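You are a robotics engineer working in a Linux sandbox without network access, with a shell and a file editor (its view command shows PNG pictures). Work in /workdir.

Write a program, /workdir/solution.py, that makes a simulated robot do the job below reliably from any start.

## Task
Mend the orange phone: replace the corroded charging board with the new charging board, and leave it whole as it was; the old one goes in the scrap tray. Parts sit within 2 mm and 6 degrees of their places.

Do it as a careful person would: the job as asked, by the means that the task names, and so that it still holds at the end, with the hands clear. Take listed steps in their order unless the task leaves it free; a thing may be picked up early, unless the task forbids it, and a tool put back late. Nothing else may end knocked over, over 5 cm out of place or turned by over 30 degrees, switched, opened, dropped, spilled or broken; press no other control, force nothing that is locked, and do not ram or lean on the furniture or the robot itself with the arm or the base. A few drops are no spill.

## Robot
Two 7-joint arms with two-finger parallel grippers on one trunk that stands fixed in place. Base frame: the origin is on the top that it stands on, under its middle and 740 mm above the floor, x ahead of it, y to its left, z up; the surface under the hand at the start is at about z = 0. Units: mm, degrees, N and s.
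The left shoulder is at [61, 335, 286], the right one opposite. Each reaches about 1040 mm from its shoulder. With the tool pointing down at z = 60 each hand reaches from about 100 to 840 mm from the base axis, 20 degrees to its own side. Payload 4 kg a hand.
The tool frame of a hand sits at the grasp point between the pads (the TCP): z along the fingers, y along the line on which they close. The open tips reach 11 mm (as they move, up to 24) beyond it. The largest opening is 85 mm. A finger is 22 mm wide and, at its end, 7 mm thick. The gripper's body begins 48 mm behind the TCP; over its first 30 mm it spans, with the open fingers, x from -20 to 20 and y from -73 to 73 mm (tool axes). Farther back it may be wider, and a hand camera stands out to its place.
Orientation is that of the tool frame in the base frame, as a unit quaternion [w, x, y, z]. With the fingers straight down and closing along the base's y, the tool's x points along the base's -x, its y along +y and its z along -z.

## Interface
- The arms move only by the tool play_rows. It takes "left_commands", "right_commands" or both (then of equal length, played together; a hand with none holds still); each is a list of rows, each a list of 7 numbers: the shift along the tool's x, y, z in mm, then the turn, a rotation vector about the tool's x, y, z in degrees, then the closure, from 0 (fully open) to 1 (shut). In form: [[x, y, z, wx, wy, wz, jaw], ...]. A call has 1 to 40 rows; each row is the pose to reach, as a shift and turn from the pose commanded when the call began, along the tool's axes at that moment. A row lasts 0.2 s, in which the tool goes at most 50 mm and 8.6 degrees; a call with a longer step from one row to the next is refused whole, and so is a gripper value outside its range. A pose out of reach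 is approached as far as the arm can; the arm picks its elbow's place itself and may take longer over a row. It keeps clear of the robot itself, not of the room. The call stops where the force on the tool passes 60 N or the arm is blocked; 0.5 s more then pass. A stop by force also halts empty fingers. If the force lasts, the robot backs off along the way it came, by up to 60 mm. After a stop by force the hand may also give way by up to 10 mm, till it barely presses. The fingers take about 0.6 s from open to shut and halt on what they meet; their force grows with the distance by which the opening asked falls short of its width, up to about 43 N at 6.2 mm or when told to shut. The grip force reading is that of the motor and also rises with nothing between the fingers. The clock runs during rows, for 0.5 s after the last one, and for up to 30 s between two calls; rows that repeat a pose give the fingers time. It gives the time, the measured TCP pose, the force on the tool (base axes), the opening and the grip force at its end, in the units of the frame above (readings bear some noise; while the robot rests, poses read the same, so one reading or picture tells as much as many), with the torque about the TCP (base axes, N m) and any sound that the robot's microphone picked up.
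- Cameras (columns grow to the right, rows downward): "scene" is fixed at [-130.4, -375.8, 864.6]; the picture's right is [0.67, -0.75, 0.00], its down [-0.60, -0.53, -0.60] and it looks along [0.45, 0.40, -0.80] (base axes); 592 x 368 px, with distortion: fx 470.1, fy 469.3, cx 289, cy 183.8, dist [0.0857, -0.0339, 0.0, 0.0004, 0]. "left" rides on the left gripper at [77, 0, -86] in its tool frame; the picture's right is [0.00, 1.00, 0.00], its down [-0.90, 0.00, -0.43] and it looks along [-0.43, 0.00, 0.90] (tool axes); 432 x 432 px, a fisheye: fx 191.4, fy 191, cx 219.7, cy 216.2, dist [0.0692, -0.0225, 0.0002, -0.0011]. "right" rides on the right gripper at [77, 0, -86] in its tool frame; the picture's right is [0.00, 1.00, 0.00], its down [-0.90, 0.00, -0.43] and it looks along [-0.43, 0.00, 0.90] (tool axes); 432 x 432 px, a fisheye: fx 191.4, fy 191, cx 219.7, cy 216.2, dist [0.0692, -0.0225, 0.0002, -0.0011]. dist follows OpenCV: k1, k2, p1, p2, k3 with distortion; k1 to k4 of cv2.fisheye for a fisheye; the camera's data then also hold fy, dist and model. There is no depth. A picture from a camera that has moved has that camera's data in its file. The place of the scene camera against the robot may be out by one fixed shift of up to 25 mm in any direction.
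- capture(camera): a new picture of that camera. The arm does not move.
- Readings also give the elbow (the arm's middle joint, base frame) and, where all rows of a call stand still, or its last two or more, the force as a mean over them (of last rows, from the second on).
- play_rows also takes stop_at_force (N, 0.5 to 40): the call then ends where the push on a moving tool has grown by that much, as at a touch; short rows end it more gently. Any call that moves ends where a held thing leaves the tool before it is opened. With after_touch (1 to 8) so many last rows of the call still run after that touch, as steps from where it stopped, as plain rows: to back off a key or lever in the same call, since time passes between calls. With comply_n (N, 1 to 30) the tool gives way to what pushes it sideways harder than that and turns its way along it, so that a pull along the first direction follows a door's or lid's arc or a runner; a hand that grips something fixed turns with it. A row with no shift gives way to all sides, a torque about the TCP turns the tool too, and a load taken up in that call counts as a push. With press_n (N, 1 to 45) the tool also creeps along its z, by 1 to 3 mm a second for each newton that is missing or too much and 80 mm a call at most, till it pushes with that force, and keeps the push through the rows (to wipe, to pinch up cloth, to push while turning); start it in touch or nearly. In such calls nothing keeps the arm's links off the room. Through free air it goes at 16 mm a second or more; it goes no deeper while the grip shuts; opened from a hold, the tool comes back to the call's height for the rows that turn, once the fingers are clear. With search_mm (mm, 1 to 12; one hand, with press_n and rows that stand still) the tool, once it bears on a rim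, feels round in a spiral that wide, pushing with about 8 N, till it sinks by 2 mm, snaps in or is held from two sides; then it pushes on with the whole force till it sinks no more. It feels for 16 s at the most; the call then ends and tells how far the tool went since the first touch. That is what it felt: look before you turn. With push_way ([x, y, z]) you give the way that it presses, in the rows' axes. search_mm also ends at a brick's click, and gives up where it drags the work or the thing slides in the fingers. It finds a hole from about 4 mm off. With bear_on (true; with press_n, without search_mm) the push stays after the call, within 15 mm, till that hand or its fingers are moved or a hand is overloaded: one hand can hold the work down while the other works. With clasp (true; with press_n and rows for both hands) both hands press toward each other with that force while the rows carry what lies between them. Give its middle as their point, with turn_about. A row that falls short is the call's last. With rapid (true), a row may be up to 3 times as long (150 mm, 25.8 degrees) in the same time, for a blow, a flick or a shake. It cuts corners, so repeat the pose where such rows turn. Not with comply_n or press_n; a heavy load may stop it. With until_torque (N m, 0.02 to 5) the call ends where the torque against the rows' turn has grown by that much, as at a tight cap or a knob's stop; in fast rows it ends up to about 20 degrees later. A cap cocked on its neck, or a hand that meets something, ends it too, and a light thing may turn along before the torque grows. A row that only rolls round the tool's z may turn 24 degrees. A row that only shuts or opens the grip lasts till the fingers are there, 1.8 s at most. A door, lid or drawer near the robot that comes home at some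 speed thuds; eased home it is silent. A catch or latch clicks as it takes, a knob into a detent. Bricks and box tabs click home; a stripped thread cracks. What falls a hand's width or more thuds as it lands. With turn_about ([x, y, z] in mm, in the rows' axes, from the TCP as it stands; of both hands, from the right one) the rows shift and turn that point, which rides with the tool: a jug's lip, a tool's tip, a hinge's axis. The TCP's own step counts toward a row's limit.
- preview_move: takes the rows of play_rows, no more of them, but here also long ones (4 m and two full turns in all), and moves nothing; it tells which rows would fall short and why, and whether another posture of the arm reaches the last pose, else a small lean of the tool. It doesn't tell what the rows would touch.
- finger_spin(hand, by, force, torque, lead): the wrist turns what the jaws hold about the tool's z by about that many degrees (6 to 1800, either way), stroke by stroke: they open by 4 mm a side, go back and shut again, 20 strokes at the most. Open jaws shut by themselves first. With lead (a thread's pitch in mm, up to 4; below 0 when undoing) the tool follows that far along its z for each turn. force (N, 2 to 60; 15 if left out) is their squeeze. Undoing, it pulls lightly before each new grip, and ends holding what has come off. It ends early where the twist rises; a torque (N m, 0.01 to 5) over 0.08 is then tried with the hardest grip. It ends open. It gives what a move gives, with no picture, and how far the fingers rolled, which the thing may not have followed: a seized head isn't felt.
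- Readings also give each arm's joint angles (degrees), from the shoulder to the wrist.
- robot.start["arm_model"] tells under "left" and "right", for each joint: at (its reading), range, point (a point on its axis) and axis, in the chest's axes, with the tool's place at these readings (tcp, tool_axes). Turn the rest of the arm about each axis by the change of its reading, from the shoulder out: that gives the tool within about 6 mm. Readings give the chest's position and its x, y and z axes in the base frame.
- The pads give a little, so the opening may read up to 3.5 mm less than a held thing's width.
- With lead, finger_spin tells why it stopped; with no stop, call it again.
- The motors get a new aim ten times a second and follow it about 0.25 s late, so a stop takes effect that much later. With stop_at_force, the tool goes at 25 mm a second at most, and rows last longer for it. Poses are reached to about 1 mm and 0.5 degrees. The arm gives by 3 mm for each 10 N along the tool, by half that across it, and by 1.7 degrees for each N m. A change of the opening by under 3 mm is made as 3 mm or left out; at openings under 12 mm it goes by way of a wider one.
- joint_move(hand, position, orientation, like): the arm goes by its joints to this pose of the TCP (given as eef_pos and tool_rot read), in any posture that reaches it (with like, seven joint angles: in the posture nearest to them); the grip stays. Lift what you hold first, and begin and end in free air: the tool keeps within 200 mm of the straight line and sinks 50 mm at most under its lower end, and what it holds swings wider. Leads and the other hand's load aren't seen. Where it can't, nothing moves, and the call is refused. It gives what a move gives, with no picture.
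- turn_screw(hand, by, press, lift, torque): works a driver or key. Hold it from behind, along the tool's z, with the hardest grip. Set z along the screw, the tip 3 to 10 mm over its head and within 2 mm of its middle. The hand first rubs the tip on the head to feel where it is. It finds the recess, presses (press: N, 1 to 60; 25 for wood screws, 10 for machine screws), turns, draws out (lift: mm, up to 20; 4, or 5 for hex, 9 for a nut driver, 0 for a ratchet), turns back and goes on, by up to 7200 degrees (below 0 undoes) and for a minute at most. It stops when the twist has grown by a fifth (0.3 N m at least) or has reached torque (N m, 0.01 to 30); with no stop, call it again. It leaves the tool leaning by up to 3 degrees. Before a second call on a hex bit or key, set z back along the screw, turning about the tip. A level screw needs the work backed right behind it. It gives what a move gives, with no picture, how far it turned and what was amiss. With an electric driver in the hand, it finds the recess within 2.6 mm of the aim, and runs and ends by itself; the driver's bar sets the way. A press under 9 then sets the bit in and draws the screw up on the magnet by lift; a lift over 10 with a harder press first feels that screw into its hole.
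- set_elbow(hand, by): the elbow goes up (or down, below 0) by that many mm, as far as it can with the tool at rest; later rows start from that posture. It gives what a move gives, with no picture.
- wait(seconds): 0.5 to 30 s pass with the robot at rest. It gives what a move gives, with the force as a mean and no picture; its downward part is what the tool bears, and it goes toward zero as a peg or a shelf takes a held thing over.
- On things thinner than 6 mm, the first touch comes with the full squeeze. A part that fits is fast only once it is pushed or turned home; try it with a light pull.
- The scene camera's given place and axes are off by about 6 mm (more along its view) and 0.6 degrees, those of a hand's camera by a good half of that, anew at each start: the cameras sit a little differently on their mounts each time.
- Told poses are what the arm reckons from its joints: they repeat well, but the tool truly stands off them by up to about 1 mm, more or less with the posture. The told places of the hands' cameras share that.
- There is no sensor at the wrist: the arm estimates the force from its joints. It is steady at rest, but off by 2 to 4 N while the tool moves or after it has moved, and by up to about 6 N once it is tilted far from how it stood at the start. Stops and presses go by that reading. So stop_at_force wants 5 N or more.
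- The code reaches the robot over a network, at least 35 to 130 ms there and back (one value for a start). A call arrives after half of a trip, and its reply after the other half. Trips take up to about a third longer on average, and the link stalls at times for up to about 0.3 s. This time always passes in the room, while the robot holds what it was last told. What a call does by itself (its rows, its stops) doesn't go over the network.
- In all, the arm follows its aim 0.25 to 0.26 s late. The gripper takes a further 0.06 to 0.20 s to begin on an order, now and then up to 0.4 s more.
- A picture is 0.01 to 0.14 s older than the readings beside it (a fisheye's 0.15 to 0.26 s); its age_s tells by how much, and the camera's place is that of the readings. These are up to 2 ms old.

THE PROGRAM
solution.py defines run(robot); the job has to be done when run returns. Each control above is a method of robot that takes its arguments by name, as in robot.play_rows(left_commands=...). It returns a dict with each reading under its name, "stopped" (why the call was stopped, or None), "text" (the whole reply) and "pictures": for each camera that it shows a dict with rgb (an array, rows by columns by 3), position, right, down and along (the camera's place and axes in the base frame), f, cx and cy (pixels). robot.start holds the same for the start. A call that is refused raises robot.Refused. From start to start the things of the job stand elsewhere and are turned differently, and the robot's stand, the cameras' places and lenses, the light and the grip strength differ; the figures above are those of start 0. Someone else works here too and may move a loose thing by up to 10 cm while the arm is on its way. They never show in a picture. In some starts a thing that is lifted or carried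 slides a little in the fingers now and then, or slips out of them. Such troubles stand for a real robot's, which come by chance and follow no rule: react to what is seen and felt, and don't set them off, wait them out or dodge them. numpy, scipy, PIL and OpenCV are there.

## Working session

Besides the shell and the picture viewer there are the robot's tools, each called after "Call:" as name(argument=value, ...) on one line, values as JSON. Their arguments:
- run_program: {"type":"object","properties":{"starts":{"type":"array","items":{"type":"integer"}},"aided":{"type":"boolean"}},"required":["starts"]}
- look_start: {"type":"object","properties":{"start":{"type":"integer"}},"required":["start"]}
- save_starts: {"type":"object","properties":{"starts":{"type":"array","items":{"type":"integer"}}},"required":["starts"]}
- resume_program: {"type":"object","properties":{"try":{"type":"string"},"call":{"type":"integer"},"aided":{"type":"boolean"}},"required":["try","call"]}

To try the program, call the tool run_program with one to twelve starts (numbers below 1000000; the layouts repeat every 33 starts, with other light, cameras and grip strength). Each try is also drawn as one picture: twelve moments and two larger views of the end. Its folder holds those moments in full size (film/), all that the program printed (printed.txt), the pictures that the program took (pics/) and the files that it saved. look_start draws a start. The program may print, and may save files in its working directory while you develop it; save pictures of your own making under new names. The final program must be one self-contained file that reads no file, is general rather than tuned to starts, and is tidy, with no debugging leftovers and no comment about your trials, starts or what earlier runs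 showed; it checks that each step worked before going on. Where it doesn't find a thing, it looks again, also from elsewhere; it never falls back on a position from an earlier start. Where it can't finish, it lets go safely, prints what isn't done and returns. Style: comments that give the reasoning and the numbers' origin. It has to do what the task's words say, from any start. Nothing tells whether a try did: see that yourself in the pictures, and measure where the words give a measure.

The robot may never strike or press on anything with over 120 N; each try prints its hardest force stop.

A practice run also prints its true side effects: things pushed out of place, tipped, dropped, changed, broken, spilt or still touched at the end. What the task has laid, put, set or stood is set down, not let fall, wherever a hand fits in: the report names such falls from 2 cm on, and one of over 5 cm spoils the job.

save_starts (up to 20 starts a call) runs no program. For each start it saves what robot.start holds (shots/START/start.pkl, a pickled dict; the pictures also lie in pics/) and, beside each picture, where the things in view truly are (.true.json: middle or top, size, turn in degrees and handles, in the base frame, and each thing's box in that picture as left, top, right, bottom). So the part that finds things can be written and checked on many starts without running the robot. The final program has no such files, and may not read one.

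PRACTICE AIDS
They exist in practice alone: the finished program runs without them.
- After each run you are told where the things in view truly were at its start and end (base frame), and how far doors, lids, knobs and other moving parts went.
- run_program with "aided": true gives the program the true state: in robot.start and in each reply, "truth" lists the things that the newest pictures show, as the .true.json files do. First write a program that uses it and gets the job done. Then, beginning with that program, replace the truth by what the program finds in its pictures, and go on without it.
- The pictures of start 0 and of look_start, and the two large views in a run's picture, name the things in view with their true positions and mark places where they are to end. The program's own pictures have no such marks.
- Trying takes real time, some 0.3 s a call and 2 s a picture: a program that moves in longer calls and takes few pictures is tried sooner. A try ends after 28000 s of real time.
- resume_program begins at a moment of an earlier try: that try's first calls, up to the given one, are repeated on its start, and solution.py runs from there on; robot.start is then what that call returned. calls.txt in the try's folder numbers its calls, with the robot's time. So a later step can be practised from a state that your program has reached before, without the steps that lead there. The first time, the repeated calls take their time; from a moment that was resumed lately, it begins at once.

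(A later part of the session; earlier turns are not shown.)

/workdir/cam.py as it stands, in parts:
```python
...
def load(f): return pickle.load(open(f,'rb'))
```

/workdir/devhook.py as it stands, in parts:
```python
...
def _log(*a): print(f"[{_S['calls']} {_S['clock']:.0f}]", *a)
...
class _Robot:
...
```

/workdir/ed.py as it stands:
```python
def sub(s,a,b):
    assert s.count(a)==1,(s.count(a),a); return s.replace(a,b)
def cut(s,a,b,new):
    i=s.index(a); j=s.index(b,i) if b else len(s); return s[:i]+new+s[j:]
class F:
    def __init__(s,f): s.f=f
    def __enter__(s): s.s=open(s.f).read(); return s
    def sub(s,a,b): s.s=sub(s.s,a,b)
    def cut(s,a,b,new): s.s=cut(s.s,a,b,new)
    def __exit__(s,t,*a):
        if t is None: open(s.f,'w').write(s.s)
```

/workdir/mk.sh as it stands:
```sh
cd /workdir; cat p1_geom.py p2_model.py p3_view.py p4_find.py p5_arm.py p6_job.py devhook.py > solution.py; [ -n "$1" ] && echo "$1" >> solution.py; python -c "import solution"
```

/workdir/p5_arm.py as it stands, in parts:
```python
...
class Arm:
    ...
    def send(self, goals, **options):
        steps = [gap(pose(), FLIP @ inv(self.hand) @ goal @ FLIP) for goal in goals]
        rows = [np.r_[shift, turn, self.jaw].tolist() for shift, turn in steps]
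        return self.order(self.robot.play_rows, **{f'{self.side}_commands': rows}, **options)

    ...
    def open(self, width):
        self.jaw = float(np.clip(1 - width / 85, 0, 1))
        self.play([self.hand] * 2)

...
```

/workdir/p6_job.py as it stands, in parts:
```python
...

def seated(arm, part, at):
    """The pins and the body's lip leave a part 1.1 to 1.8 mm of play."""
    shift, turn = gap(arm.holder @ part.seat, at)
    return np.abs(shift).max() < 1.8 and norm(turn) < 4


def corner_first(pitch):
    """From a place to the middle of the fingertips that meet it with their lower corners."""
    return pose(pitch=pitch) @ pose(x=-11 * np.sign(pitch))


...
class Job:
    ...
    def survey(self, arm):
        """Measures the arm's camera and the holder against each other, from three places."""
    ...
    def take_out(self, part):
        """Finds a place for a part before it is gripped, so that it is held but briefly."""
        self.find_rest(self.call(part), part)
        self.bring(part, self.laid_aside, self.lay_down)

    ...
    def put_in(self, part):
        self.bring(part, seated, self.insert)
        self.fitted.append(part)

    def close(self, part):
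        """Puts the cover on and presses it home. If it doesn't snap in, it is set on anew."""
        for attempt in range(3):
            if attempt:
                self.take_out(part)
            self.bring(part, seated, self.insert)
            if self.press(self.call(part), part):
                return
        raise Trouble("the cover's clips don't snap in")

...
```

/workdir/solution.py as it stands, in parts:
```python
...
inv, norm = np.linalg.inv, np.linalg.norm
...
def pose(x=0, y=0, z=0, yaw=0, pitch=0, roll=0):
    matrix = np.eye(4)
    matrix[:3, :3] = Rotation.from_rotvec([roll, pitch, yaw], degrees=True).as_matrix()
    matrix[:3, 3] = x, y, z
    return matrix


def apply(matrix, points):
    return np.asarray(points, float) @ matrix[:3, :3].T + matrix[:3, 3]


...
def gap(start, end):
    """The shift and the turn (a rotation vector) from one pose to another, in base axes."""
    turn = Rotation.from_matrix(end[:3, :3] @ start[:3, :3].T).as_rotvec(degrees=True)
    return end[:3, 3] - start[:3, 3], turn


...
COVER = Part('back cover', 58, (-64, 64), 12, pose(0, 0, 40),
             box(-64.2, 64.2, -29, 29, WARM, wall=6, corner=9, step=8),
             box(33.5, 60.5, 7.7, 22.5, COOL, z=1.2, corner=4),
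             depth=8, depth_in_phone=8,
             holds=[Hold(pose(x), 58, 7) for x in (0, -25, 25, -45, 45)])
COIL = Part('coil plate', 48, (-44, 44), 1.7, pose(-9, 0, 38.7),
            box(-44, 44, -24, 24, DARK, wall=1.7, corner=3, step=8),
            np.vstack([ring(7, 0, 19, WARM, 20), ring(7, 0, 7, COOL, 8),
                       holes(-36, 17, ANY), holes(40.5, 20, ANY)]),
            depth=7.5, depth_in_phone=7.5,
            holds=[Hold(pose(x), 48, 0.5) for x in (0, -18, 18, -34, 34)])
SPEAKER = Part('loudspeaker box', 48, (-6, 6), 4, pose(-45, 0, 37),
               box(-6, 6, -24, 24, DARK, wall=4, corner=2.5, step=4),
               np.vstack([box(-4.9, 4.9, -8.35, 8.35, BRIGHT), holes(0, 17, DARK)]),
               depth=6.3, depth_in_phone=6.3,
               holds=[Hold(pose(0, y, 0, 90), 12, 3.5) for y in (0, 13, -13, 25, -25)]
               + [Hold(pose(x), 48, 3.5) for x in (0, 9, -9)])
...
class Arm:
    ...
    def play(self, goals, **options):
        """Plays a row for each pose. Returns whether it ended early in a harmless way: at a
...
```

View /workdir/runs/069_start107/film.png

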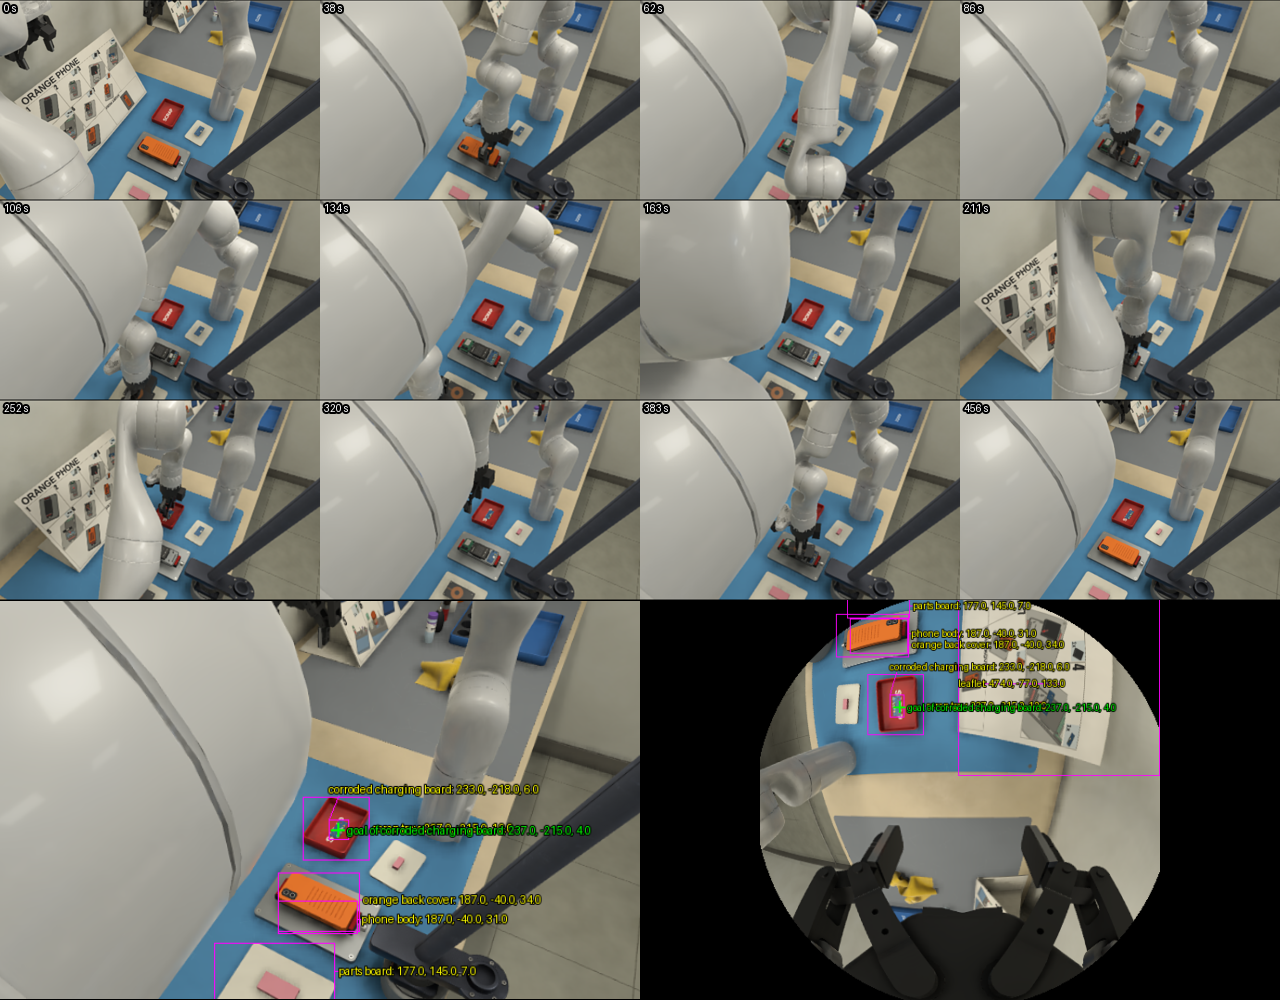

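Call:
run_program(starts=[112,113,114,115,116,117,118,119,120,121,122,123])

```text
start 112: the program ran to its end; ended at 418 s after 226 calls; force stops 0; side effects: none; picture: runs/070_start112/film.png
truly, at the start (base frame, mm): new charging board middle [76.0, -177.0, 15.0], turned -75.0 degrees; phone body middle [187.0, -40.0, 31.0], turned -90.0 degrees; orange back cover middle [187.0, -40.0, 34.0], turned -90.0 degrees; scrap tray top [241.0, -170.0, 4.0], turned -21.0 degrees; leaflet middle [480.0, -94.0, 133.0], turned -79.0 degrees; scrap tray middle [241.0, -170.0, 12.0], turned -21.0 degrees; parts board middle [177.0, 145.0, 7.0], turned -90.0 degrees; parts board middle [76.0, -177.0, 7.0], turned -75.0 degrees
truly, at the end (base frame, mm): rugged phone battery middle [184.0, -40.0, 32.0], turned -90.0 degrees; new charging board middle [138.0, -40.0, 34.0], turned -90.0 degrees; loudspeaker box middle [142.0, -39.0, 35.0], turned -90.0 degrees; coil plate middle [178.0, -40.0, 38.0], turned -91.0 degrees; phone body middle [187.0, -40.0, 31.0], turned -90.0 degrees; orange back cover middle [187.0, -40.0, 34.0], turned -90.0 degrees; corroded charging board middle [237.0, -170.0, 6.0], turned -90.0 degrees; scrap tray top [241.0, -170.0, 4.0], turned -21.0 degrees; leaflet middle [480.0, -94.0, 133.0], turned -79.0 degrees; scrap tray middle [241.0, -170.0, 12.0], turned -21.0 degrees; parts board middle [177.0, 145.0, 7.0], turned -90.0 degrees
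The phone is mended.

start 113: the program ran to its end; ended at 523 s after 266 calls; force stops 0; side effects: none; picture: runs/070_start113/film.png
truly, at the start (base frame, mm): new charging board middle [99.0, -203.0, 15.0], turned -65.0 degrees; phone body middle [187.0, -40.0, 31.0], turned -90.0 degrees; orange back cover middle [187.0, -40.0, 34.0], turned -90.0 degrees; scrap tray top [237.0, -215.0, 4.0], turned -90.0 degrees; leaflet middle [440.0, 15.0, 133.0], turned -77.0 degrees; scrap tray middle [237.0, -215.0, 12.0], turned -90.0 degrees
truly, at the end (base frame, mm): rugged phone battery middle [184.0, -40.0, 32.0], turned -90.0 degrees; new charging board middle [138.0, -40.0, 34.0], turned -90.0 degrees; loudspeaker box middle [142.0, -40.0, 35.0], turned -90.0 degrees; coil plate middle [178.0, -40.0, 38.0], turned -90.0 degrees; phone body middle [187.0, -40.0, 31.0], turned -90.0 degrees; orange back cover middle [187.0, -40.0, 34.0], turned -90.0 degrees; corroded charging board middle [234.0, -215.0, 6.0], turned -90.0 degrees; scrap tray top [237.0, -215.0, 4.0], turned -90.0 degrees; scrap tray middle [237.0, -215.0, 12.0], turned -90.0 degrees; leaflet middle [440.0, 15.0, 133.0], turned -77.0 degrees; parts board middle [177.0, 145.0, 7.0], turned -90.0 degrees; parts board middle [99.0, -203.0, 7.0], turned -65.0 degrees
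coil plate: stopped in row 25 (right hand): the held thing left the tool; the commanded pose is now the measured one
The phone is mended.

start 114: the program ran to its end; ended at 438 s after 233 calls; force stops 0; side effects: none; picture: runs/070_start114/film.png
truly, at the start (base frame, mm): new charging board middle [43.0, -182.0, 15.0], turned -75.0 degrees; phone body middle [187.0, -40.0, 31.0], turned -90.0 degrees; orange back cover middle [187.0, -40.0, 34.0], turned -90.0 degrees; scrap tray top [237.0, -215.0, 4.0], turned -90.0 degrees; leaflet middle [474.0, -141.0, 133.0], turned -89.0 degrees; scrap tray middle [237.0, -215.0, 12.0], turned -90.0 degrees
truly, at the end (base frame, mm): rugged phone battery middle [184.0, -40.0, 32.0], turned -90.0 degrees; new charging board middle [137.0, -40.0, 34.0], turned -90.0 degrees; loudspeaker box middle [142.0, -39.0, 35.0], turned -90.0 degrees; coil plate middle [178.0, -40.0, 38.0], turned -90.0 degrees; phone body middle [187.0, -40.0, 31.0], turned -90.0 degrees; orange back cover middle [187.0, -40.0, 34.0], turned -90.0 degrees; corroded charging board middle [233.0, -214.0, 6.0], turned -90.0 degrees; scrap tray top [237.0, -215.0, 4.0], turned -90.0 degrees; leaflet middle [474.0, -141.0, 133.0], turned -89.0 degrees; scrap tray middle [237.0, -215.0, 12.0], turned -90.0 degrees; parts board middle [177.0, 145.0, 7.0], turned -90.0 degrees
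loudspeaker box: the board under it comes along
The phone is mended.

start 115: the program ran to its end; ended at 454 s after 237 calls; force stops 0; side effects: none; picture: runs/070_start115/film.png
truly, at the start (base frame, mm): new charging board middle [124.0, -177.0, 15.0], turned -91.0 degrees; phone body middle [187.0, -40.0, 31.0], turned -90.0 degrees; orange back cover middle [187.0, -40.0, 34.0], turned -90.0 degrees; scrap tray top [237.0, -215.0, 4.0], turned -90.0 degrees; leaflet middle [437.0, 44.0, 133.0], turned -81.0 degrees
truly, at the end (base frame, mm): rugged phone battery middle [184.0, -40.0, 32.0], turned -90.0 degrees; new charging board middle [138.0, -40.0, 34.0], turned -90.0 degrees; loudspeaker box middle [142.0, -40.0, 35.0], turned -90.0 degrees; coil plate middle [178.0, -40.0, 38.0], turned -90.0 degrees; phone body middle [187.0, -40.0, 31.0], turned -90.0 degrees; orange back cover middle [187.0, -40.0, 34.0], turned -90.0 degrees; corroded charging board middle [232.0, -214.0, 6.0], turned -90.0 degrees; scrap tray top [237.0, -215.0, 4.0], turned -90.0 degrees; scrap tray middle [237.0, -215.0, 12.0], turned -90.0 degrees; leaflet middle [437.0, 44.0, 133.0], turned -81.0 degrees; parts board middle [177.0, 145.0, 7.0], turned -90.0 degrees; parts board middle [124.0, -177.0, 7.0], turned -91.0 degrees
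back cover: stopped in row 23 (right hand): the held thing left the tool; the commanded pose is now the measured one
The phone is mended.

start 116: the program ran to its end; ended at 488 s after 264 calls; force stops 0; side effects: none; picture: runs/070_start116/film.png
truly, at the start (base frame, mm): new charging board middle [74.0, -186.0, 15.0], turned -84.0 degrees; phone body middle [187.0, 10.0, 31.0], turned -90.0 degrees; orange back cover middle [187.0, 10.0, 34.0], turned -90.0 degrees; scrap tray top [231.0, -135.0, 4.0], turned -134.0 degrees; leaflet middle [478.0, -128.0, 133.0], turned -86.0 degrees; scrap tray middle [231.0, -135.0, 12.0], turned -134.0 degrees; parts board middle [177.0, 195.0, 7.0], turned -90.0 degrees
truly, at the end (base frame, mm): rugged phone battery middle [184.0, 10.0, 32.0], turned -90.0 degrees; new charging board middle [138.0, 10.0, 34.0], turned -90.0 degrees; loudspeaker box middle [143.0, 10.0, 35.0], turned -90.0 degrees; coil plate middle [178.0, 10.0, 38.0], turned -90.0 degrees; phone body middle [187.0, 10.0, 31.0], turned -90.0 degrees; orange back cover middle [187.0, 10.0, 34.0], turned -90.0 degrees; corroded charging board middle [227.0, -135.0, 6.0], turned -90.0 degrees; scrap tray top [231.0, -135.0, 4.0], turned -134.0 degrees; leaflet middle [478.0, -128.0, 133.0], turned -86.0 degrees; scrap tray middle [231.0, -135.0, 12.0], turned -134.0 degrees; parts board middle [177.0, 195.0, 7.0], turned -90.0 degrees
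back cover: stopped in row 10 (right hand): the held thing left the tool; the commanded pose is now the measured one
The phone is mended.

start 117: the program ran to its end; ended at 454 s after 240 calls; force stops 0; side effects: none; picture: runs/070_start117/film.png
truly, at the start (base frame, mm): new charging board middle [123.0, -181.0, 15.0], turned -68.0 degrees; phone body middle [187.0, -40.0, 31.0], turned -90.0 degrees; orange back cover middle [187.0, -40.0, 34.0], turned -90.0 degrees; scrap tray top [237.0, -215.0, 4.0], turned -90.0 degrees; leaflet middle [482.0, -90.0, 133.0], turned -77.0 degrees; scrap tray middle [237.0, -215.0, 12.0], turned -90.0 degrees
truly, at the end (base frame, mm): rugged phone battery middle [184.0, -40.0, 32.0], turned -90.0 degrees; new charging board middle [139.0, -40.0, 34.0], turned -90.0 degrees; loudspeaker box middle [142.0, -40.0, 35.0], turned -90.0 degrees; coil plate middle [177.0, -40.0, 38.0], turned -90.0 degrees; phone body middle [187.0, -40.0, 31.0], turned -90.0 degrees; orange back cover middle [187.0, -40.0, 34.0], turned -90.0 degrees; corroded charging board middle [233.0, -215.0, 6.0], turned -90.0 degrees; scrap tray top [237.0, -215.0, 4.0], turned -90.0 degrees; leaflet middle [482.0, -90.0, 133.0], turned -77.0 degrees; scrap tray middle [237.0, -215.0, 12.0], turned -90.0 degrees; parts board middle [177.0, 145.0, 7.0], turned -90.0 degrees; parts board middle [123.0, -181.0, 7.0], turned -68.0 degrees
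coil plate: stopped in row 22 (right hand): the held thing left the tool; the commanded pose is now the measured one
The phone is mended.

start 118: the program ran to its end; ended at 663 s after 353 calls; force stops 0; side effects: none; picture: runs/070_start118/film.png
truly, at the start (base frame, mm): new charging board middle [85.0, -190.0, 15.0], turned -106.0 degrees; phone body middle [187.0, -40.0, 31.0], turned -90.0 degrees; orange back cover middle [187.0, -40.0, 34.0], turned -90.0 degrees; scrap tray top [240.0, -175.0, 4.0], turned 97.0 degrees; leaflet middle [464.0, -63.0, 133.0], turned -77.0 degrees; parts board middle [177.0, 145.0, 7.0], turned -90.0 degrees; scrap tray middle [240.0, -175.0, 12.0], turned 97.0 degrees
truly, at the end (base frame, mm): rugged phone battery middle [184.0, -40.0, 32.0], turned -90.0 degrees; new charging board middle [139.0, -40.0, 34.0], turned -90.0 degrees; loudspeaker box middle [142.0, -40.0, 35.0], turned -91.0 degrees; coil plate middle [178.0, -41.0, 38.0], turned -92.0 degrees; phone body middle [187.0, -40.0, 31.0], turned -90.0 degrees; orange back cover middle [187.0, -40.0, 36.0], turned -90.0 degrees; corroded charging board middle [236.0, -175.0, 6.0], turned -90.0 degrees; scrap tray top [240.0, -175.0, 4.0], turned 97.0 degrees; leaflet middle [464.0, -63.0, 133.0], turned -77.0 degrees; scrap tray middle [240.0, -175.0, 12.0], turned 97.0 degrees; parts board middle [177.0, 145.0, 7.0], turned -90.0 degrees
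coil plate: stopped in row 40 (right hand): the held thing left the tool; the commanded pose is now the measured one
coil plate: stopped in row 40 (right hand): the held thing left the tool; the commanded pose is now the measured one
Stopped: the cover's clips don't snap in. Not done: put back and press home the back cover

start 119: the program ran to its end; ended at 440 s after 231 calls; force stops 0; side effects: none; picture: runs/070_start119/film.png
truly, at the start (base frame, mm): new charging board middle [50.0, -182.0, 15.0], turned -103.0 degrees; phone body middle [187.0, -40.0, 31.0], turned -90.0 degrees; orange back cover middle [187.0, -40.0, 34.0], turned -90.0 degrees; scrap tray top [237.0, -215.0, 4.0], turned -90.0 degrees; leaflet middle [438.0, -114.0, 133.0], turned -87.0 degrees
truly, at the end (base frame, mm): rugged phone battery middle [184.0, -40.0, 32.0], turned -90.0 degrees; new charging board middle [138.0, -40.0, 34.0], turned -90.0 degrees; loudspeaker box middle [142.0, -40.0, 35.0], turned -90.0 degrees; coil plate middle [177.0, -40.0, 38.0], turned -90.0 degrees; phone body middle [187.0, -40.0, 31.0], turned -90.0 degrees; orange back cover middle [187.0, -40.0, 34.0], turned -90.0 degrees; corroded charging board middle [233.0, -215.0, 6.0], turned -90.0 degrees; scrap tray top [237.0, -215.0, 4.0], turned -90.0 degrees; leaflet middle [438.0, -114.0, 133.0], turned -87.0 degrees; scrap tray middle [237.0, -215.0, 12.0], turned -90.0 degrees; parts board middle [177.0, 145.0, 7.0], turned -90.0 degrees
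The phone is mended.

start 120: the program ran to its end; ended at 464 s after 249 calls; force stops 0; side effects: none; picture: runs/070_start120/film.png
truly, at the start (base frame, mm): new charging board middle [36.0, -112.0, 15.0], turned -93.0 degrees; phone body middle [187.0, -40.0, 31.0], turned -90.0 degrees; orange back cover middle [187.0, -40.0, 34.0], turned -90.0 degrees; scrap tray top [237.0, -215.0, 4.0], turned -90.0 degrees; leaflet middle [474.0, -27.0, 133.0], turned -84.0 degrees
truly, at the end (base frame, mm): rugged phone battery middle [184.0, -40.0, 32.0], turned -90.0 degrees; new charging board middle [138.0, -40.0, 34.0], turned -89.0 degrees; loudspeaker box middle [142.0, -39.0, 35.0], turned -90.0 degrees; coil plate middle [177.0, -40.0, 38.0], turned -90.0 degrees; phone body middle [187.0, -40.0, 31.0], turned -90.0 degrees; orange back cover middle [187.0, -40.0, 34.0], turned -90.0 degrees; corroded charging board middle [233.0, -215.0, 6.0], turned -90.0 degrees; scrap tray top [237.0, -215.0, 4.0], turned -90.0 degrees; scrap tray middle [237.0, -215.0, 12.0], turned -90.0 degrees; leaflet middle [474.0, -27.0, 133.0], turned -84.0 degrees; parts board middle [177.0, 145.0, 7.0], turned -90.0 degrees
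coil plate: stopped in row 39 (right hand): the held thing left the tool; the commanded pose is now the measured one
The phone is mended.

start 121: the program ran to its end; ended at 420 s after 229 calls; force stops 0; side effects: none; picture: runs/070_start121/film.png
truly, at the start (base frame, mm): new charging board middle [45.0, -122.0, 15.0], turned -64.0 degrees; phone body middle [187.0, 10.0, 31.0], turned -90.0 degrees; orange back cover middle [187.0, 10.0, 34.0], turned -90.0 degrees; scrap tray top [213.0, -162.0, 4.0], turned -105.0 degrees; leaflet middle [478.0, -53.0, 133.0], turned -104.0 degrees; parts board middle [177.0, 195.0, 7.0], turned -90.0 degrees; scrap tray middle [213.0, -162.0, 12.0], turned -105.0 degrees
truly, at the end (base frame, mm): rugged phone battery middle [184.0, 10.0, 32.0], turned -90.0 degrees; new charging board middle [139.0, 10.0, 34.0], turned -90.0 degrees; loudspeaker box middle [143.0, 10.0, 35.0], turned -90.0 degrees; coil plate middle [178.0, 11.0, 38.0], turned -90.0 degrees; phone body middle [187.0, 10.0, 31.0], turned -90.0 degrees; orange back cover middle [187.0, 10.0, 34.0], turned -90.0 degrees; corroded charging board middle [210.0, -162.0, 6.0], turned -90.0 degrees; scrap tray top [213.0, -162.0, 4.0], turned -105.0 degrees; leaflet middle [478.0, -53.0, 133.0], turned -104.0 degrees; scrap tray middle [213.0, -162.0, 12.0], turned -105.0 degrees; parts board middle [177.0, 195.0, 7.0], turned -90.0 degrees
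The phone is mended.

start 122: the program ran to its end; ended at 532 s after 292 calls; force stops 0; side effects: none; picture: runs/070_start122/film.png
truly, at the start (base frame, mm): new charging board middle [48.0, -178.0, 15.0], turned -54.0 degrees; phone body middle [187.0, -40.0, 31.0], turned -90.0 degrees; orange back cover middle [187.0, -40.0, 34.0], turned -90.0 degrees; scrap tray top [241.0, -158.0, 4.0], turned -168.0 degrees; leaflet middle [468.0, -22.0, 133.0], turned -80.0 degrees; scrap tray middle [241.0, -158.0, 12.0], turned -168.0 degrees
truly, at the end (base frame, mm): rugged phone battery middle [184.0, -40.0, 32.0], turned -90.0 degrees; new charging board middle [138.0, -40.0, 34.0], turned -90.0 degrees; loudspeaker box middle [142.0, -40.0, 35.0], turned -90.0 degrees; coil plate middle [178.0, -40.0, 38.0], turned -90.0 degrees; phone body middle [187.0, -40.0, 31.0], turned -90.0 degrees; orange back cover middle [187.0, -40.0, 34.0], turned -90.0 degrees; corroded charging board middle [237.0, -158.0, 6.0], turned -90.0 degrees; scrap tray top [241.0, -158.0, 4.0], turned -168.0 degrees; scrap tray middle [241.0, -158.0, 12.0], turned -168.0 degrees; leaflet middle [468.0, -22.0, 133.0], turned -80.0 degrees; parts board middle [177.0, 145.0, 7.0], turned -90.0 degrees
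corroded board: stopped in row 8 (left hand): the held thing left the tool; the commanded pose is now the measured one
corroded board: the fingers are stopped before they reach it
The phone is mended.

start 123: the program ran to its end; ended at 426 s after 234 calls; force stops 0; side effects: none; picture: runs/070_start123/film.png
truly, at the start (base frame, mm): new charging board middle [80.0, -185.0, 15.0], turned -114.0 degrees; phone body middle [187.0, -40.0, 31.0], turned -90.0 degrees; orange back cover middle [187.0, -40.0, 34.0], turned -90.0 degrees; scrap tray top [237.0, -215.0, 4.0], turned -90.0 degrees; leaflet middle [493.0, -112.0, 133.0], turned -89.0 degrees; scrap tray middle [237.0, -215.0, 12.0], turned -90.0 degrees
truly, at the end (base frame, mm): rugged phone battery middle [184.0, -40.0, 32.0], turned -90.0 degrees; new charging board middle [138.0, -40.0, 34.0], turned -90.0 degrees; loudspeaker box middle [142.0, -40.0, 35.0], turned -90.0 degrees; coil plate middle [178.0, -40.0, 38.0], turned -90.0 degrees; phone body middle [187.0, -40.0, 31.0], turned -90.0 degrees; orange back cover middle [187.0, -40.0, 34.0], turned -90.0 degrees; corroded charging board middle [233.0, -214.0, 6.0], turned -90.0 degrees; scrap tray top [237.0, -215.0, 4.0], turned -90.0 degrees; leaflet middle [493.0, -112.0, 133.0], turned -89.0 degrees; scrap tray middle [237.0, -215.0, 12.0], turned -90.0 degrees; parts board middle [177.0, 145.0, 7.0], turned -90.0 degrees
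loudspeaker box: the board under it comes along
The phone is mended.
```

```bash
cd /workdir && ls runs/070_start118 runs/070_start118/pics | tr '\n' ' '; echo; cat runs/070_start118/printed.txt; awk '{print $1,$2,$4}' runs/070_start118/calls.txt | sed -n '150,353p' | sed 's/play_rows/p/;s/capture/CAP/' | tr '\n' ';'
```

```text
runs/070_start118: calls.txt film film.png pics printed.txt solution.py  runs/070_start118/pics: 000_left.json 000_left.png 000_right.json 000_right.png 000_scene.json 000_scene.png 010_right.json 010_right.png 011_right.json 011_right.png 013_right.json 013_right.png 016_right.json 016_right.png 018_right.json 018_right.png 020_right.json 020_right.png 023_right.json 023_right.png 044_right.json 044_right.png 046_right.json 046_right.png 049_right.json 049_right.png 066_right.json 066_right.png 069_right.json 069_right.png 071_right.json 071_right.png 074_right.json 074_right.png 076_right.json 076_right.png 088_right.json 088_right.png 096_right.json 096_right.png 104_left.json 104_left.png 106_left.json 106_left.png 108_left.json 108_left.png 110_left.json 110_left.png 113_left.json 113_left.png 115_left.json 115_left.png 117_left.json 117_left.png 120_left.json 120_left.png 133_left.json 133_left.png 141_left.json 141_left.png 142_left.json 142_left.png 144_left.json 144_left.png 153_left.json 153_left.png 156_left.json 156_left.png 171_left.json 171_left.png 177_right.json 177_right.png 186_right.json 186_right.png 190_right.json 190_right.png 198_right.json 198_right.png 200_right.json 200_right.png 209_right.json 209_right.png 216_right.json 216_right.png 218_right.json 218_right.png 220_right.json 220_right.png 223_right.json 223_right.png 229_right.json 229_right.png 232_right.json 232_right.png 250_right.json 250_right.png 270_right.json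 270_right.png 272_right.json 272_right.png 292_right.json 292_right.png 294_right.json 294_right.png 300_right.json 300_right.png 304_right.json 304_right.png 311_right.json 311_right.png 330_right.json 330_right.png 332_right.json 332_right.png 349_right.json 349_right.png 351_right.json 351_right.png 363_right.json 363_right.png 367_right.json 367_right.png 376_right.json 376_right.png 
coil plate: stopped in row 40 (right hand): the held thing left the tool; the commanded pose is now the measured one
coil plate: stopped in row 40 (right hand): the held thing left the tool; the commanded pose is now the measured one
Stopped: the cover's clips don't snap in. Not done: put back and press home the back cover
150 308.7 p;151 309.7 p;152 311.0 p;153 313.6 p;154 314.6 p;155 315.6 p;156 316.7 p;157 316.8 CAP;158 319.5 p;159 326.1 p;160 326.2 CAP;161 327.4 p;162 331.2 p;163 332.7 p;164 334.0 p;165 335.0 p;166 336.4 p;167 336.6 CAP;168 338.6 p;169 338.8 CAP;170 339.9 p;171 341.3 p;172 342.3 p;173 343.5 p;174 346.6 p;175 347.6 p;176 348.6 p;177 350.2 p;178 350.3 CAP;179 353.1 p;180 362.1 p;181 363.3 p;182 364.4 p;183 365.6 p;184 365.7 CAP;185 371.1 p;186 371.2 CAP;187 372.8 p;188 373.0 CAP;189 387.5 p;190 387.6 CAP;191 388.9 p;192 390.3 p;193 391.4 p;194 394.4 p;195 395.8 p;196 396.0 CAP;197 398.6 p;198 405.6 p;199 405.7 CAP;200 407.0 p;201 408.2 p;202 409.4 p;203 410.7 p;204 411.9 p;205 413.1 p;206 414.4 p;207 415.6 p;208 416.8 p;209 418.1 p;210 419.3 p;211 424.0 p;212 425.6 p;213 426.8 p;214 428.0 p;215 429.5 p;216 429.6 CAP;217 431.3 p;218 432.7 p;219 435.1 p;220 436.7 p;221 437.9 p;222 439.1 p;223 440.3 p;224 441.6 p;225 442.8 p;226 444.2 p;227 445.4 p;228 446.6 p;229 447.9 p;230 449.1 p;231 450.9 p;232 452.6 p;233 455.0 p;234 455.1 CAP;235 457.6 p;236 457.7 CAP;237 459.2 p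;238 460.6 p;239 461.6 p;240 462.9 p;241 464.1 p;242 465.3 p;243 466.6 p;244 467.8 p;245 469.0 p;246 472.1 p;247 473.5 p;248 475.3 p;249 482.1 p;250 488.4 p;251 490.0 p;252 491.4 p;253 493.2 p;254 494.6 p;255 494.8 CAP;256 496.2 p;257 496.4 CAP;258 497.4 p;259 498.9 p;260 499.9 p;261 503.1 p;262 504.6 p;263 504.7 CAP;264 507.2 p;265 514.2 p;266 514.3 CAP;267 515.6 p;268 520.2 p;269 521.8 p;270 523.0 p;271 524.2 p;272 525.6 p;273 525.8 CAP;274 527.5 p;275 528.9 p;276 531.3 p;277 532.8 p;278 534.0 p;279 535.2 p;280 536.4 p;281 537.7 p;282 538.9 p;283 540.1 p;284 541.4 p;285 542.6 p;286 543.8 p;287 545.0 p;288 546.9 p;289 548.5 p;290 550.9 p;291 551.1 CAP;292 553.5 p;293 553.6 CAP;294 554.9 p;295 556.3 p;296 557.3 p;297 558.6 p;298 559.8 p;299 561.0 p;300 564.1 p;301 565.5 p;302 567.4 p;303 574.1 p;304 581.2 p;305 582.8 p;306 584.0 p;307 585.7 p;308 587.1 p;309 587.2 CAP;310 588.7 p;311 588.8 CAP;312 589.9 p;313 591.3 p;314 592.3 p;315 593.6 p;316 594.8 p;317 596.0 p;318 597.3 p;319 598.5 p;320 599.7 p;321 602.7 p;322 604.2 p;323 604.3 CAP;324 607.0 p;325 613.9 p;326 614.0 CAP;327 615.3 p;328 616.5 p;329 617.8 p;330 622.9 p;331 624.5 p;332 626.3 p;333 627.5 p;334 629.0 p;335 629.1 CAP;336 630.8 p;337 632.2 p;338 634.9 p;339 636.4 p;340 637.6 p;341 638.8 p;342 640.0 p;343 641.3 p;344 642.5 p;345 643.7 p;346 645.0 p;347 646.3 p;348 647.5 p;349 648.8 p;350 650.6 p;351 652.3 p;352 654.5 p;353 662.8 joint_move;
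```

View /workdir/runs/070_start118/film.png

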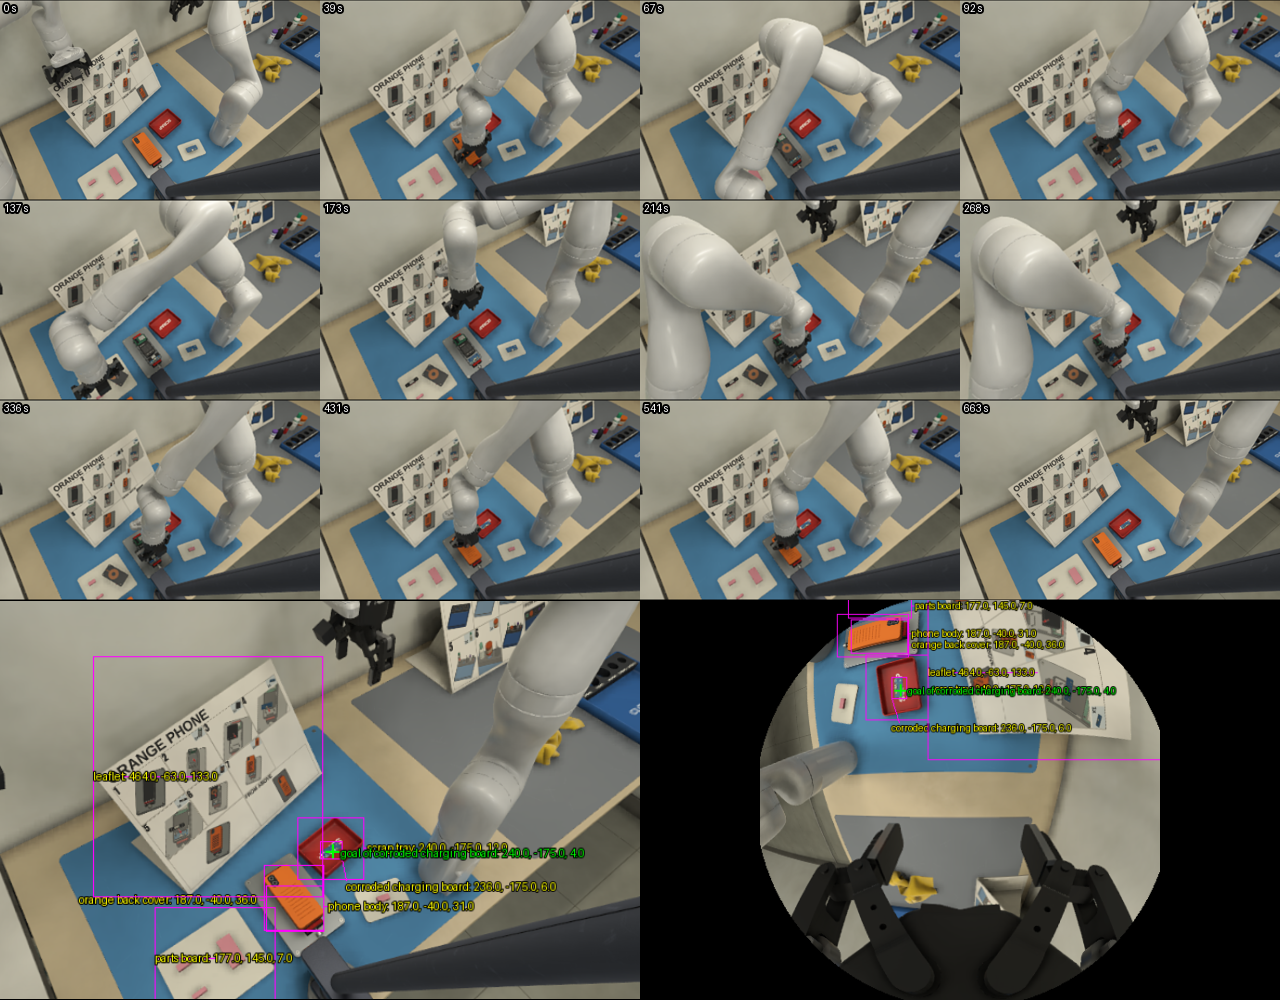

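```bash
cd /workdir && cat > y10.py <<'E'
import cv2,numpy as np,json
ims=[]
for n in (69,71,200,209,216,218,220,223):
    im=cv2.imread(f'runs/070_start118/pics/{n:03}_right.png'); im=cv2.resize(im[60:330,80:350],None,fx=1.5,fy=1.5,interpolation=cv2.INTER_CUBIC); cv2.putText(im,str(n),(5,20),0,0.7,(0,255,255),2); ims.append(im)
    print(n,json.load(open(f'runs/070_start118/pics/{n:03}_right.json'))['position'])
cv2.imwrite('v/a.png',np.vstack([np.hstack(ims[:4]),np.hstack(ims[4:])]))
E
python y10.py
```

```text
69 [191.4, 65.2, 165.4]
71 [255.4, 110.5, 165.6]
200 [248.3, 142.1, 155.3]
209 [248.5, 142.2, 113.3]
216 [256.2, -39.8, 155.6]
218 [192.6, 4.4, 165.8]
220 [260.3, -39.8, 165.1]
223 [54.7, 242.6, 154.3]
```

View /workdir/v/a.png

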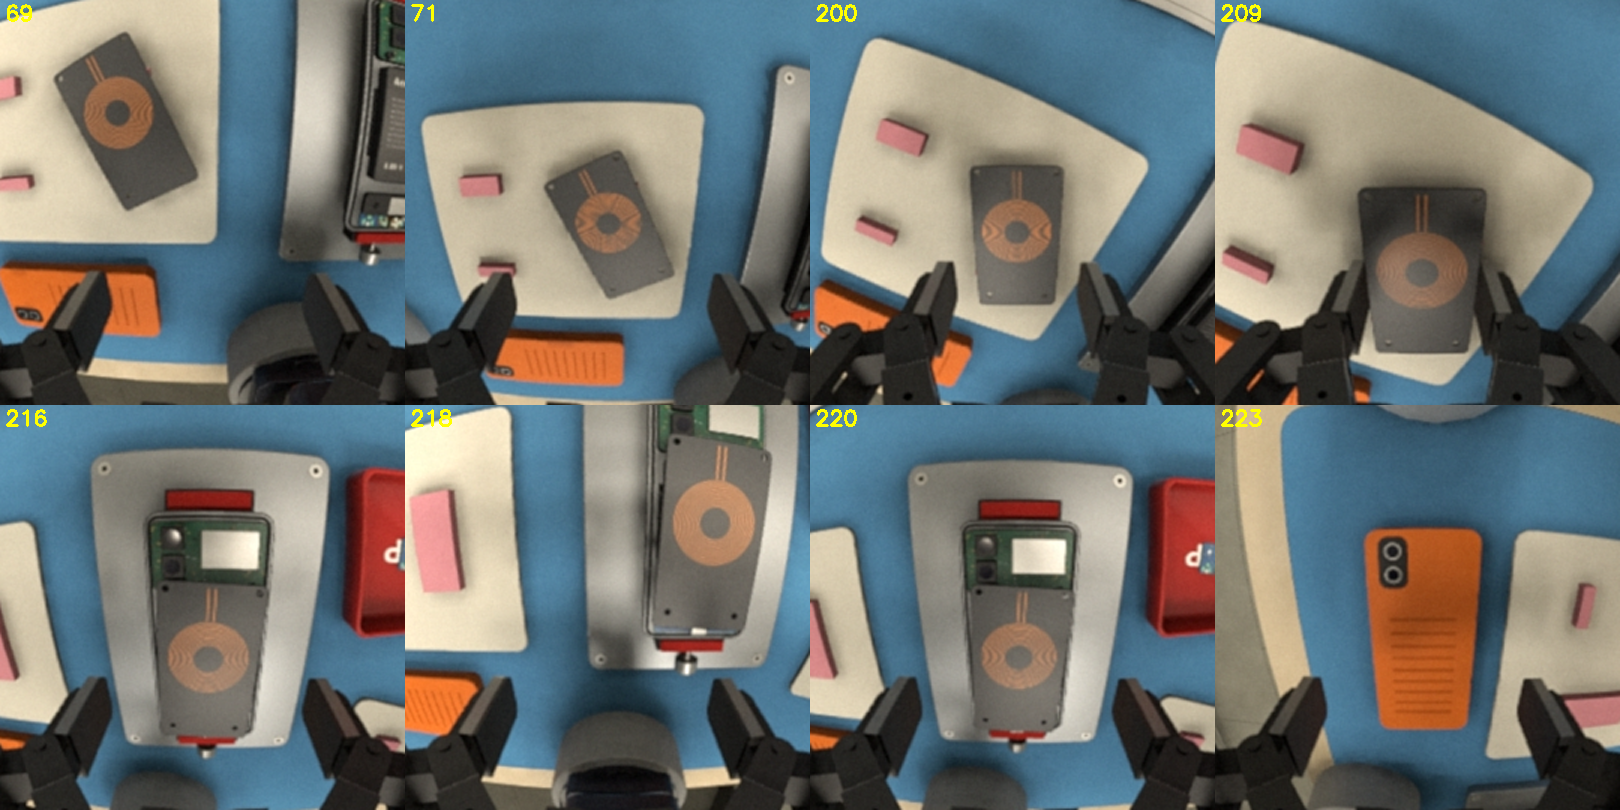

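```bash
cd /workdir && cat > y11.py <<'E'
import glob,re,numpy as np,collections
L={'back cover':(-64,64),'coil plate':(-44,44),'loudspeaker box':(-6,6),'new board':(-14,6),'corroded board':(-14,6)}
D=collections.defaultdict(list)
for f in sorted(glob.glob('runs/0[4-6]*/printed.txt')):
    if int(f[5:8])<44: continue
    seen=set()
    for l in open(f):
        m=re.match(r'\[(\d+) \d+\] LOC (.*?) \[.*seat \[(.*)\]',l)
        if m:
            p=m[2]; x,y,z,a=map(float,m[3].split()); lat=max(abs(y+e*np.radians(a)) for e in L[p])
            D[p,(p in seen or p=='new board')].append((lat,abs(x),abs(a),f[5:-12],m[1])); seen.add(p)
for k,v in sorted(D.items()):
    a=np.array([e[:3] for e in v]); print(k,len(v),'lat',np.percentile(a[:,0],[50,90,99,100]).round(2),'x',np.percentile(a[:,1],[50,90,99,100]).round(2),'yaw',np.percentile(a[:,2],[50,90,99,100]).round(2))
    if k==('coil plate',True): print([(round(e[0],1),e[3],e[4]) for e in sorted(v)[-8:]])
E
python y11.py
```

```text
('back cover', False) 53 lat [0.31 0.42 0.57 0.62] x [0.3 0.5 0.7 0.7] yaw [0.1 0.2 0.2 0.2]
('back cover', True) 58 lat [0.32 0.63 0.74 0.74] x [0.3  0.6  0.74 0.8 ] yaw [0.1 0.3 0.4 0.4]
('coil plate', False) 53 lat [0.18 0.42 0.93 1.01] x [0.1  0.3  0.74 0.9 ] yaw [0.  0.1 0.5 0.6]
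('coil plate', True) 30 lat [0.47 0.66 0.83 0.85] x [0.25 0.5  0.78 0.9 ] yaw [0.15 0.31 0.47 0.5 ]
[(np.float64(0.6), '063_start77', '183'), (np.float64(0.6), '058_start51', '473'), (np.float64(0.6), '063_start79', '209'), (np.float64(0.6), '060_start60', '408'), (np.float64(0.7), '062_start66', '355'), (np.float64(0.7), '061_start58', '220'), (np.float64(0.8), '061_start63', '293'), (np.float64(0.9), '063_start71', '190')]
('corroded board', False) 52 lat [0.22 0.57 0.95 0.97] x [0.2  0.6  0.95 1.  ] yaw [0.1 0.3 0.8 1. ]
('loudspeaker box', False) 53 lat [0.13 0.43 0.66 0.7 ] x [0.2  0.4  0.84 1.  ] yaw [0.2  0.38 0.5  0.5 ]
('loudspeaker box', True) 72 lat [0.32 0.59 0.79 0.91] x [0.3  0.69 0.86 1.  ] yaw [0.2  0.4  0.73 0.8 ]
('new board', True) 43 lat [0.45 0.75 1.1  1.19] x [0.3  0.48 0.6  0.6 ] yaw [0.9  1.6  2.99 3.7 ]
```

```bash
cd /workdir && mkdir -p bak2 && cp p?_*.py solution.py bak2/ && cat > /tmp/e.py <<'E'
from ed import *
with F('p6_job.py') as f:
    f.cut('''def seated(arm, part, at):''','''

def corner_first''','''def seated(arm, part, at):
    """The pins and the body's lip leave a part 1.1 to 1.8 mm of play. That must hold at both its
    ends: the coil plate can swing about its pins into the cover's way."""
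    seat, ends = arm.holder @ part.seat, [(x, 0, 0) for x in part.length]
    return np.abs(apply(at, ends) - apply(seat, ends)).max() < 1.8 and norm(gap(seat, at)[1]) < 4
''')
    f.sub('''        """Puts the cover on and presses it home. If it doesn't snap in, it is set on anew."""
        for attempt in range(3):
            if attempt:
                self.take_out(part)
''','''        """Puts the cover on and presses it home. If it doesn't snap in, both it and the part
        under it are set in anew."""
        for attempt in range(3):
            if attempt:
                under = self.fitted.pop()
                self.take_out(part)
                self.take_out(under)
                self.put_in(under)
''')
E
python /tmp/e.py; cat > x17.py <<'E'
def run(robot):
    robot=_Robot(robot)
    try:
        j=Job(robot); a=j.right; a.at_work=True; a.jaw=0.3
        j.holder=pose(187,-40); j.survey(a)
        j.rests[COVER]=pose(54,165,12,90); j.places[COVER]=pose(54,165,12,90); j.rests[COIL]=pose(177,110,14.7); j.rests[SPEAKER]=pose(207,190,17)
        j.fitted=[SPEAKER]
        if MODE==1: j.put_in(COIL)
        else: j.fitted.append(COIL)
        j.close(COVER); print('DONE')
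    except Exception: print(_tb.format_exc()[-700:])
    _log('END'); print('\n' * 3000)
E
sh mk.sh "$(cat x17.py; echo MODE=1)"
```

```text
(no output)
```

Call:
resume_program(try="070_start118", call=183, aided=true)

```text
start 118: the program ran to its end; ended at 517 s after 88 calls; force stops 0; side effects: none; picture: runs/071_start118/film.png
truly, at the start (base frame, mm): new charging board middle [85.0, -190.0, 15.0], turned -106.0 degrees; phone body middle [187.0, -40.0, 31.0], turned -90.0 degrees; orange back cover middle [187.0, -40.0, 34.0], turned -90.0 degrees; scrap tray top [240.0, -175.0, 4.0], turned 97.0 degrees; leaflet middle [464.0, -63.0, 133.0], turned -77.0 degrees; parts board middle [177.0, 145.0, 7.0], turned -90.0 degrees; scrap tray middle [240.0, -175.0, 12.0], turned 97.0 degrees
truly, at the end (base frame, mm): new charging board middle [139.0, -40.0, 34.0], turned -90.0 degrees; phone body middle [187.0, -40.0, 31.0], turned -90.0 degrees; orange back cover middle [187.0, -40.0, 34.0], turned -90.0 degrees; corroded charging board middle [236.0, -175.0, 6.0], turned -90.0 degrees; scrap tray top [240.0, -175.0, 4.0], turned 97.0 degrees; scrap tray middle [240.0, -175.0, 12.0], turned 97.0 degrees; parts board middle [85.0, -190.0, 7.0], turned -106.0 degrees; parts board middle [177.0, 145.0, 7.0], turned -90.0 degrees; leaflet middle [464.0, -63.0, 133.0], turned -77.0 degrees
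```

```bash
cd /workdir && grep -v '^$' runs/071_start118/printed.txt | grep -v TEXT | cut -c1-190; sh mk.sh "$(cat x17.py; echo MODE=2)"
```

```text
[7 372] SURVEY right [187.  -40.4  -0.1   0.2   0.    0. ] [ 1.6  3.8  0.1 -0.5  0.2 -0.4]
[9 374]    confirm #4 score 0.83 d [-0.9  0.2  0.  -2.4  0.  -0. ]
[9 374] LOC coil plate [177.1 -40.3  38.6  -2.3   0.   -0. ] T(178,-40,39 y-3 t0)
[11 377] REST coil plate [177.1 110.   14.7   0. ]
[11 377] TRY 0 at [177. -40.  39.  -2.   0.  -0.] #5 20 best 0 use 0 w48 [0. 0.] [-2. 15.  0.]
[16 392]    feel False [171.4 -39.4  61.9  -2.4  15.1   0.2] left 1.3 F [1.1 3.  1.1]
[20 398]    feel False [171.8 -39.8  71.1  -2.4  15.1   0.2] left 0.1 F [ 0.7 -0.3  0.5]
[20 398] GOT 47.9999999999567
[24 414]    feel True [171.8 108.8  36.2   0.1  14.8  -0.1] left 4.0 F [-0.1  2.7  3.6]
[28 419]    confirm #6 score 1.00 d [ 0.2  0.4 -0.  -1.   0.  -0. ]
[28 419] LOC loudspeaker box [142.2 -40.2  36.9  -0.8   0.   -0. ] T(142,-40,35 y-1 t0) seat [ 0.2  0.4 -0.  -1. ]
[30 421]    confirm #7 score 0.89 d [ 0.2  0.1  0.  -0.1  0.  -0. ]
[30 421] LOC coil plate [177.4 108.9  14.7   0.    0.   -0. ] T(177,109,14 y0 t0)
[35 429]    feel False [177.9 108.9  28.4   0.    0.2   0.1] left 0.3 F [0.6 0.4 0.6]
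[39 432]    gauge #8 score 0.83 d [-0.1 -0.2  0.  -0.6 -0.1 -0.2]
[40 435]    feel False [177.8 109.2  37.3   0.    0.2   0.1] left 0.3 F [1.5 1.  0.4]
[40 435] PICK coil plate [ -0.5  -0.2 -13.7  -0.6  -0.1  -0.2] w 48.1 depth 7.5
[43 445]    gauge #9 score 0.81 d [0.1 0.  0.2 0.6 0.1 0.1]
[48 454]    feel True [178.3 -40.8  52.3   0.3   0.2  -0.1] left 6.3 F [0.9 2.  3.1]
[52 458]    confirm #10 score 0.94 d [-0.2 -0.2  0.   0.2  0.  -0. ]
[52 458] LOC coil plate [177.8 -40.7  38.6   0.4   0.   -0. ] T(178,-40,38 y0 t0) seat [-0.2 -0.2  0.   0.2]
[54 461]    confirm #11 score 1.00 d [ 0.1  0.5 -0.   0.2 -0.  -0. ]
[54 461] LOC back cover [ 53.5 165.1  12.   90.2  -0.    0. ] T(53,165,6 y90 t0)
[59 470]    feel False [ 53.7 165.5  22.8  90.2  -0.1   0.1] left 0.5 F [-0.1  1.3  1.3]
[61 472]    gauge #12 score 1.00 d [ 0.2 -0.  -0.1 -0.1  0.1 -0.1]
[62 474]    feel False [ 53.7 165.5  32.2  90.2   0.    0.1] left 0.3 F [-1.   0.  -1.2]
[62 474] PICK back cover [ -0.1  -0.  -11.   -0.1   0.1  -0.1] w 58.1 depth 8.2
[64 481]    gauge #13 score 1.00 d [-0.2  0.  -1.2  0.2 -0.  -0. ]
[71 494]    feel True [187.3 -40.3  52.2   0.2   0.    0.2] left 6.2 F [1.3 1.7 1.4]
[75 498]    confirm #14 score 1.00 d [-0.2 -0.1  0.   0.1  0.  -0. ]
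[75 498] LOC back cover [186.8 -40.6  39.9   0.3   0.   -0. ] T(187,-40,36 y0 t0) seat [-0.2 -0.1  0.   0.1]
[79 506]    feel True [186.7 -39.8  65.6   0.2   0.    0.2] left 7.3 F [-0.2  0.5 -0.2]
[84 512] HEARD snap
[88 516]    confirm #15 score 0.95 d [-0.3  0.3 -0.  -0.1  0.  -0. ]
[88 516] LOC back cover [186.5 -40.3  39.9   0.2   0.   -0. ] T(187,-40,34 y0 t0) seat [-0.5  0.2  0.   0.1]
DONE
[88 516] END
```

Call:
resume_program(try="070_start118", call=183, aided=true)

```text
start 118: the program ran to its end; ended at 713 s after 190 calls; force stops 0; side effects: none; picture: runs/072_start118/film.png
truly, at the start (base frame, mm): new charging board middle [85.0, -190.0, 15.0], turned -106.0 degrees; phone body middle [187.0, -40.0, 31.0], turned -90.0 degrees; orange back cover middle [187.0, -40.0, 34.0], turned -90.0 degrees; scrap tray top [240.0, -175.0, 4.0], turned 97.0 degrees; leaflet middle [464.0, -63.0, 133.0], turned -77.0 degrees; parts board middle [177.0, 145.0, 7.0], turned -90.0 degrees; scrap tray middle [240.0, -175.0, 12.0], turned 97.0 degrees
truly, at the end (base frame, mm): rugged phone battery middle [184.0, -40.0, 32.0], turned -89.0 degrees; new charging board middle [138.0, -40.0, 34.0], turned -90.0 degrees; coil plate middle [178.0, -40.0, 38.0], turned -90.0 degrees; phone body middle [187.0, -40.0, 31.0], turned -90.0 degrees; orange back cover middle [187.0, -40.0, 34.0], turned -90.0 degrees; corroded charging board middle [236.0, -175.0, 6.0], turned -90.0 degrees; scrap tray top [240.0, -175.0, 4.0], turned 97.0 degrees; scrap tray middle [240.0, -175.0, 12.0], turned 97.0 degrees; parts board middle [85.0, -190.0, 7.0], turned -106.0 degrees; parts board middle [177.0, 144.0, 7.0], turned -90.0 degrees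; leaflet middle [464.0, -63.0, 133.0], turned -77.0 degrees
```

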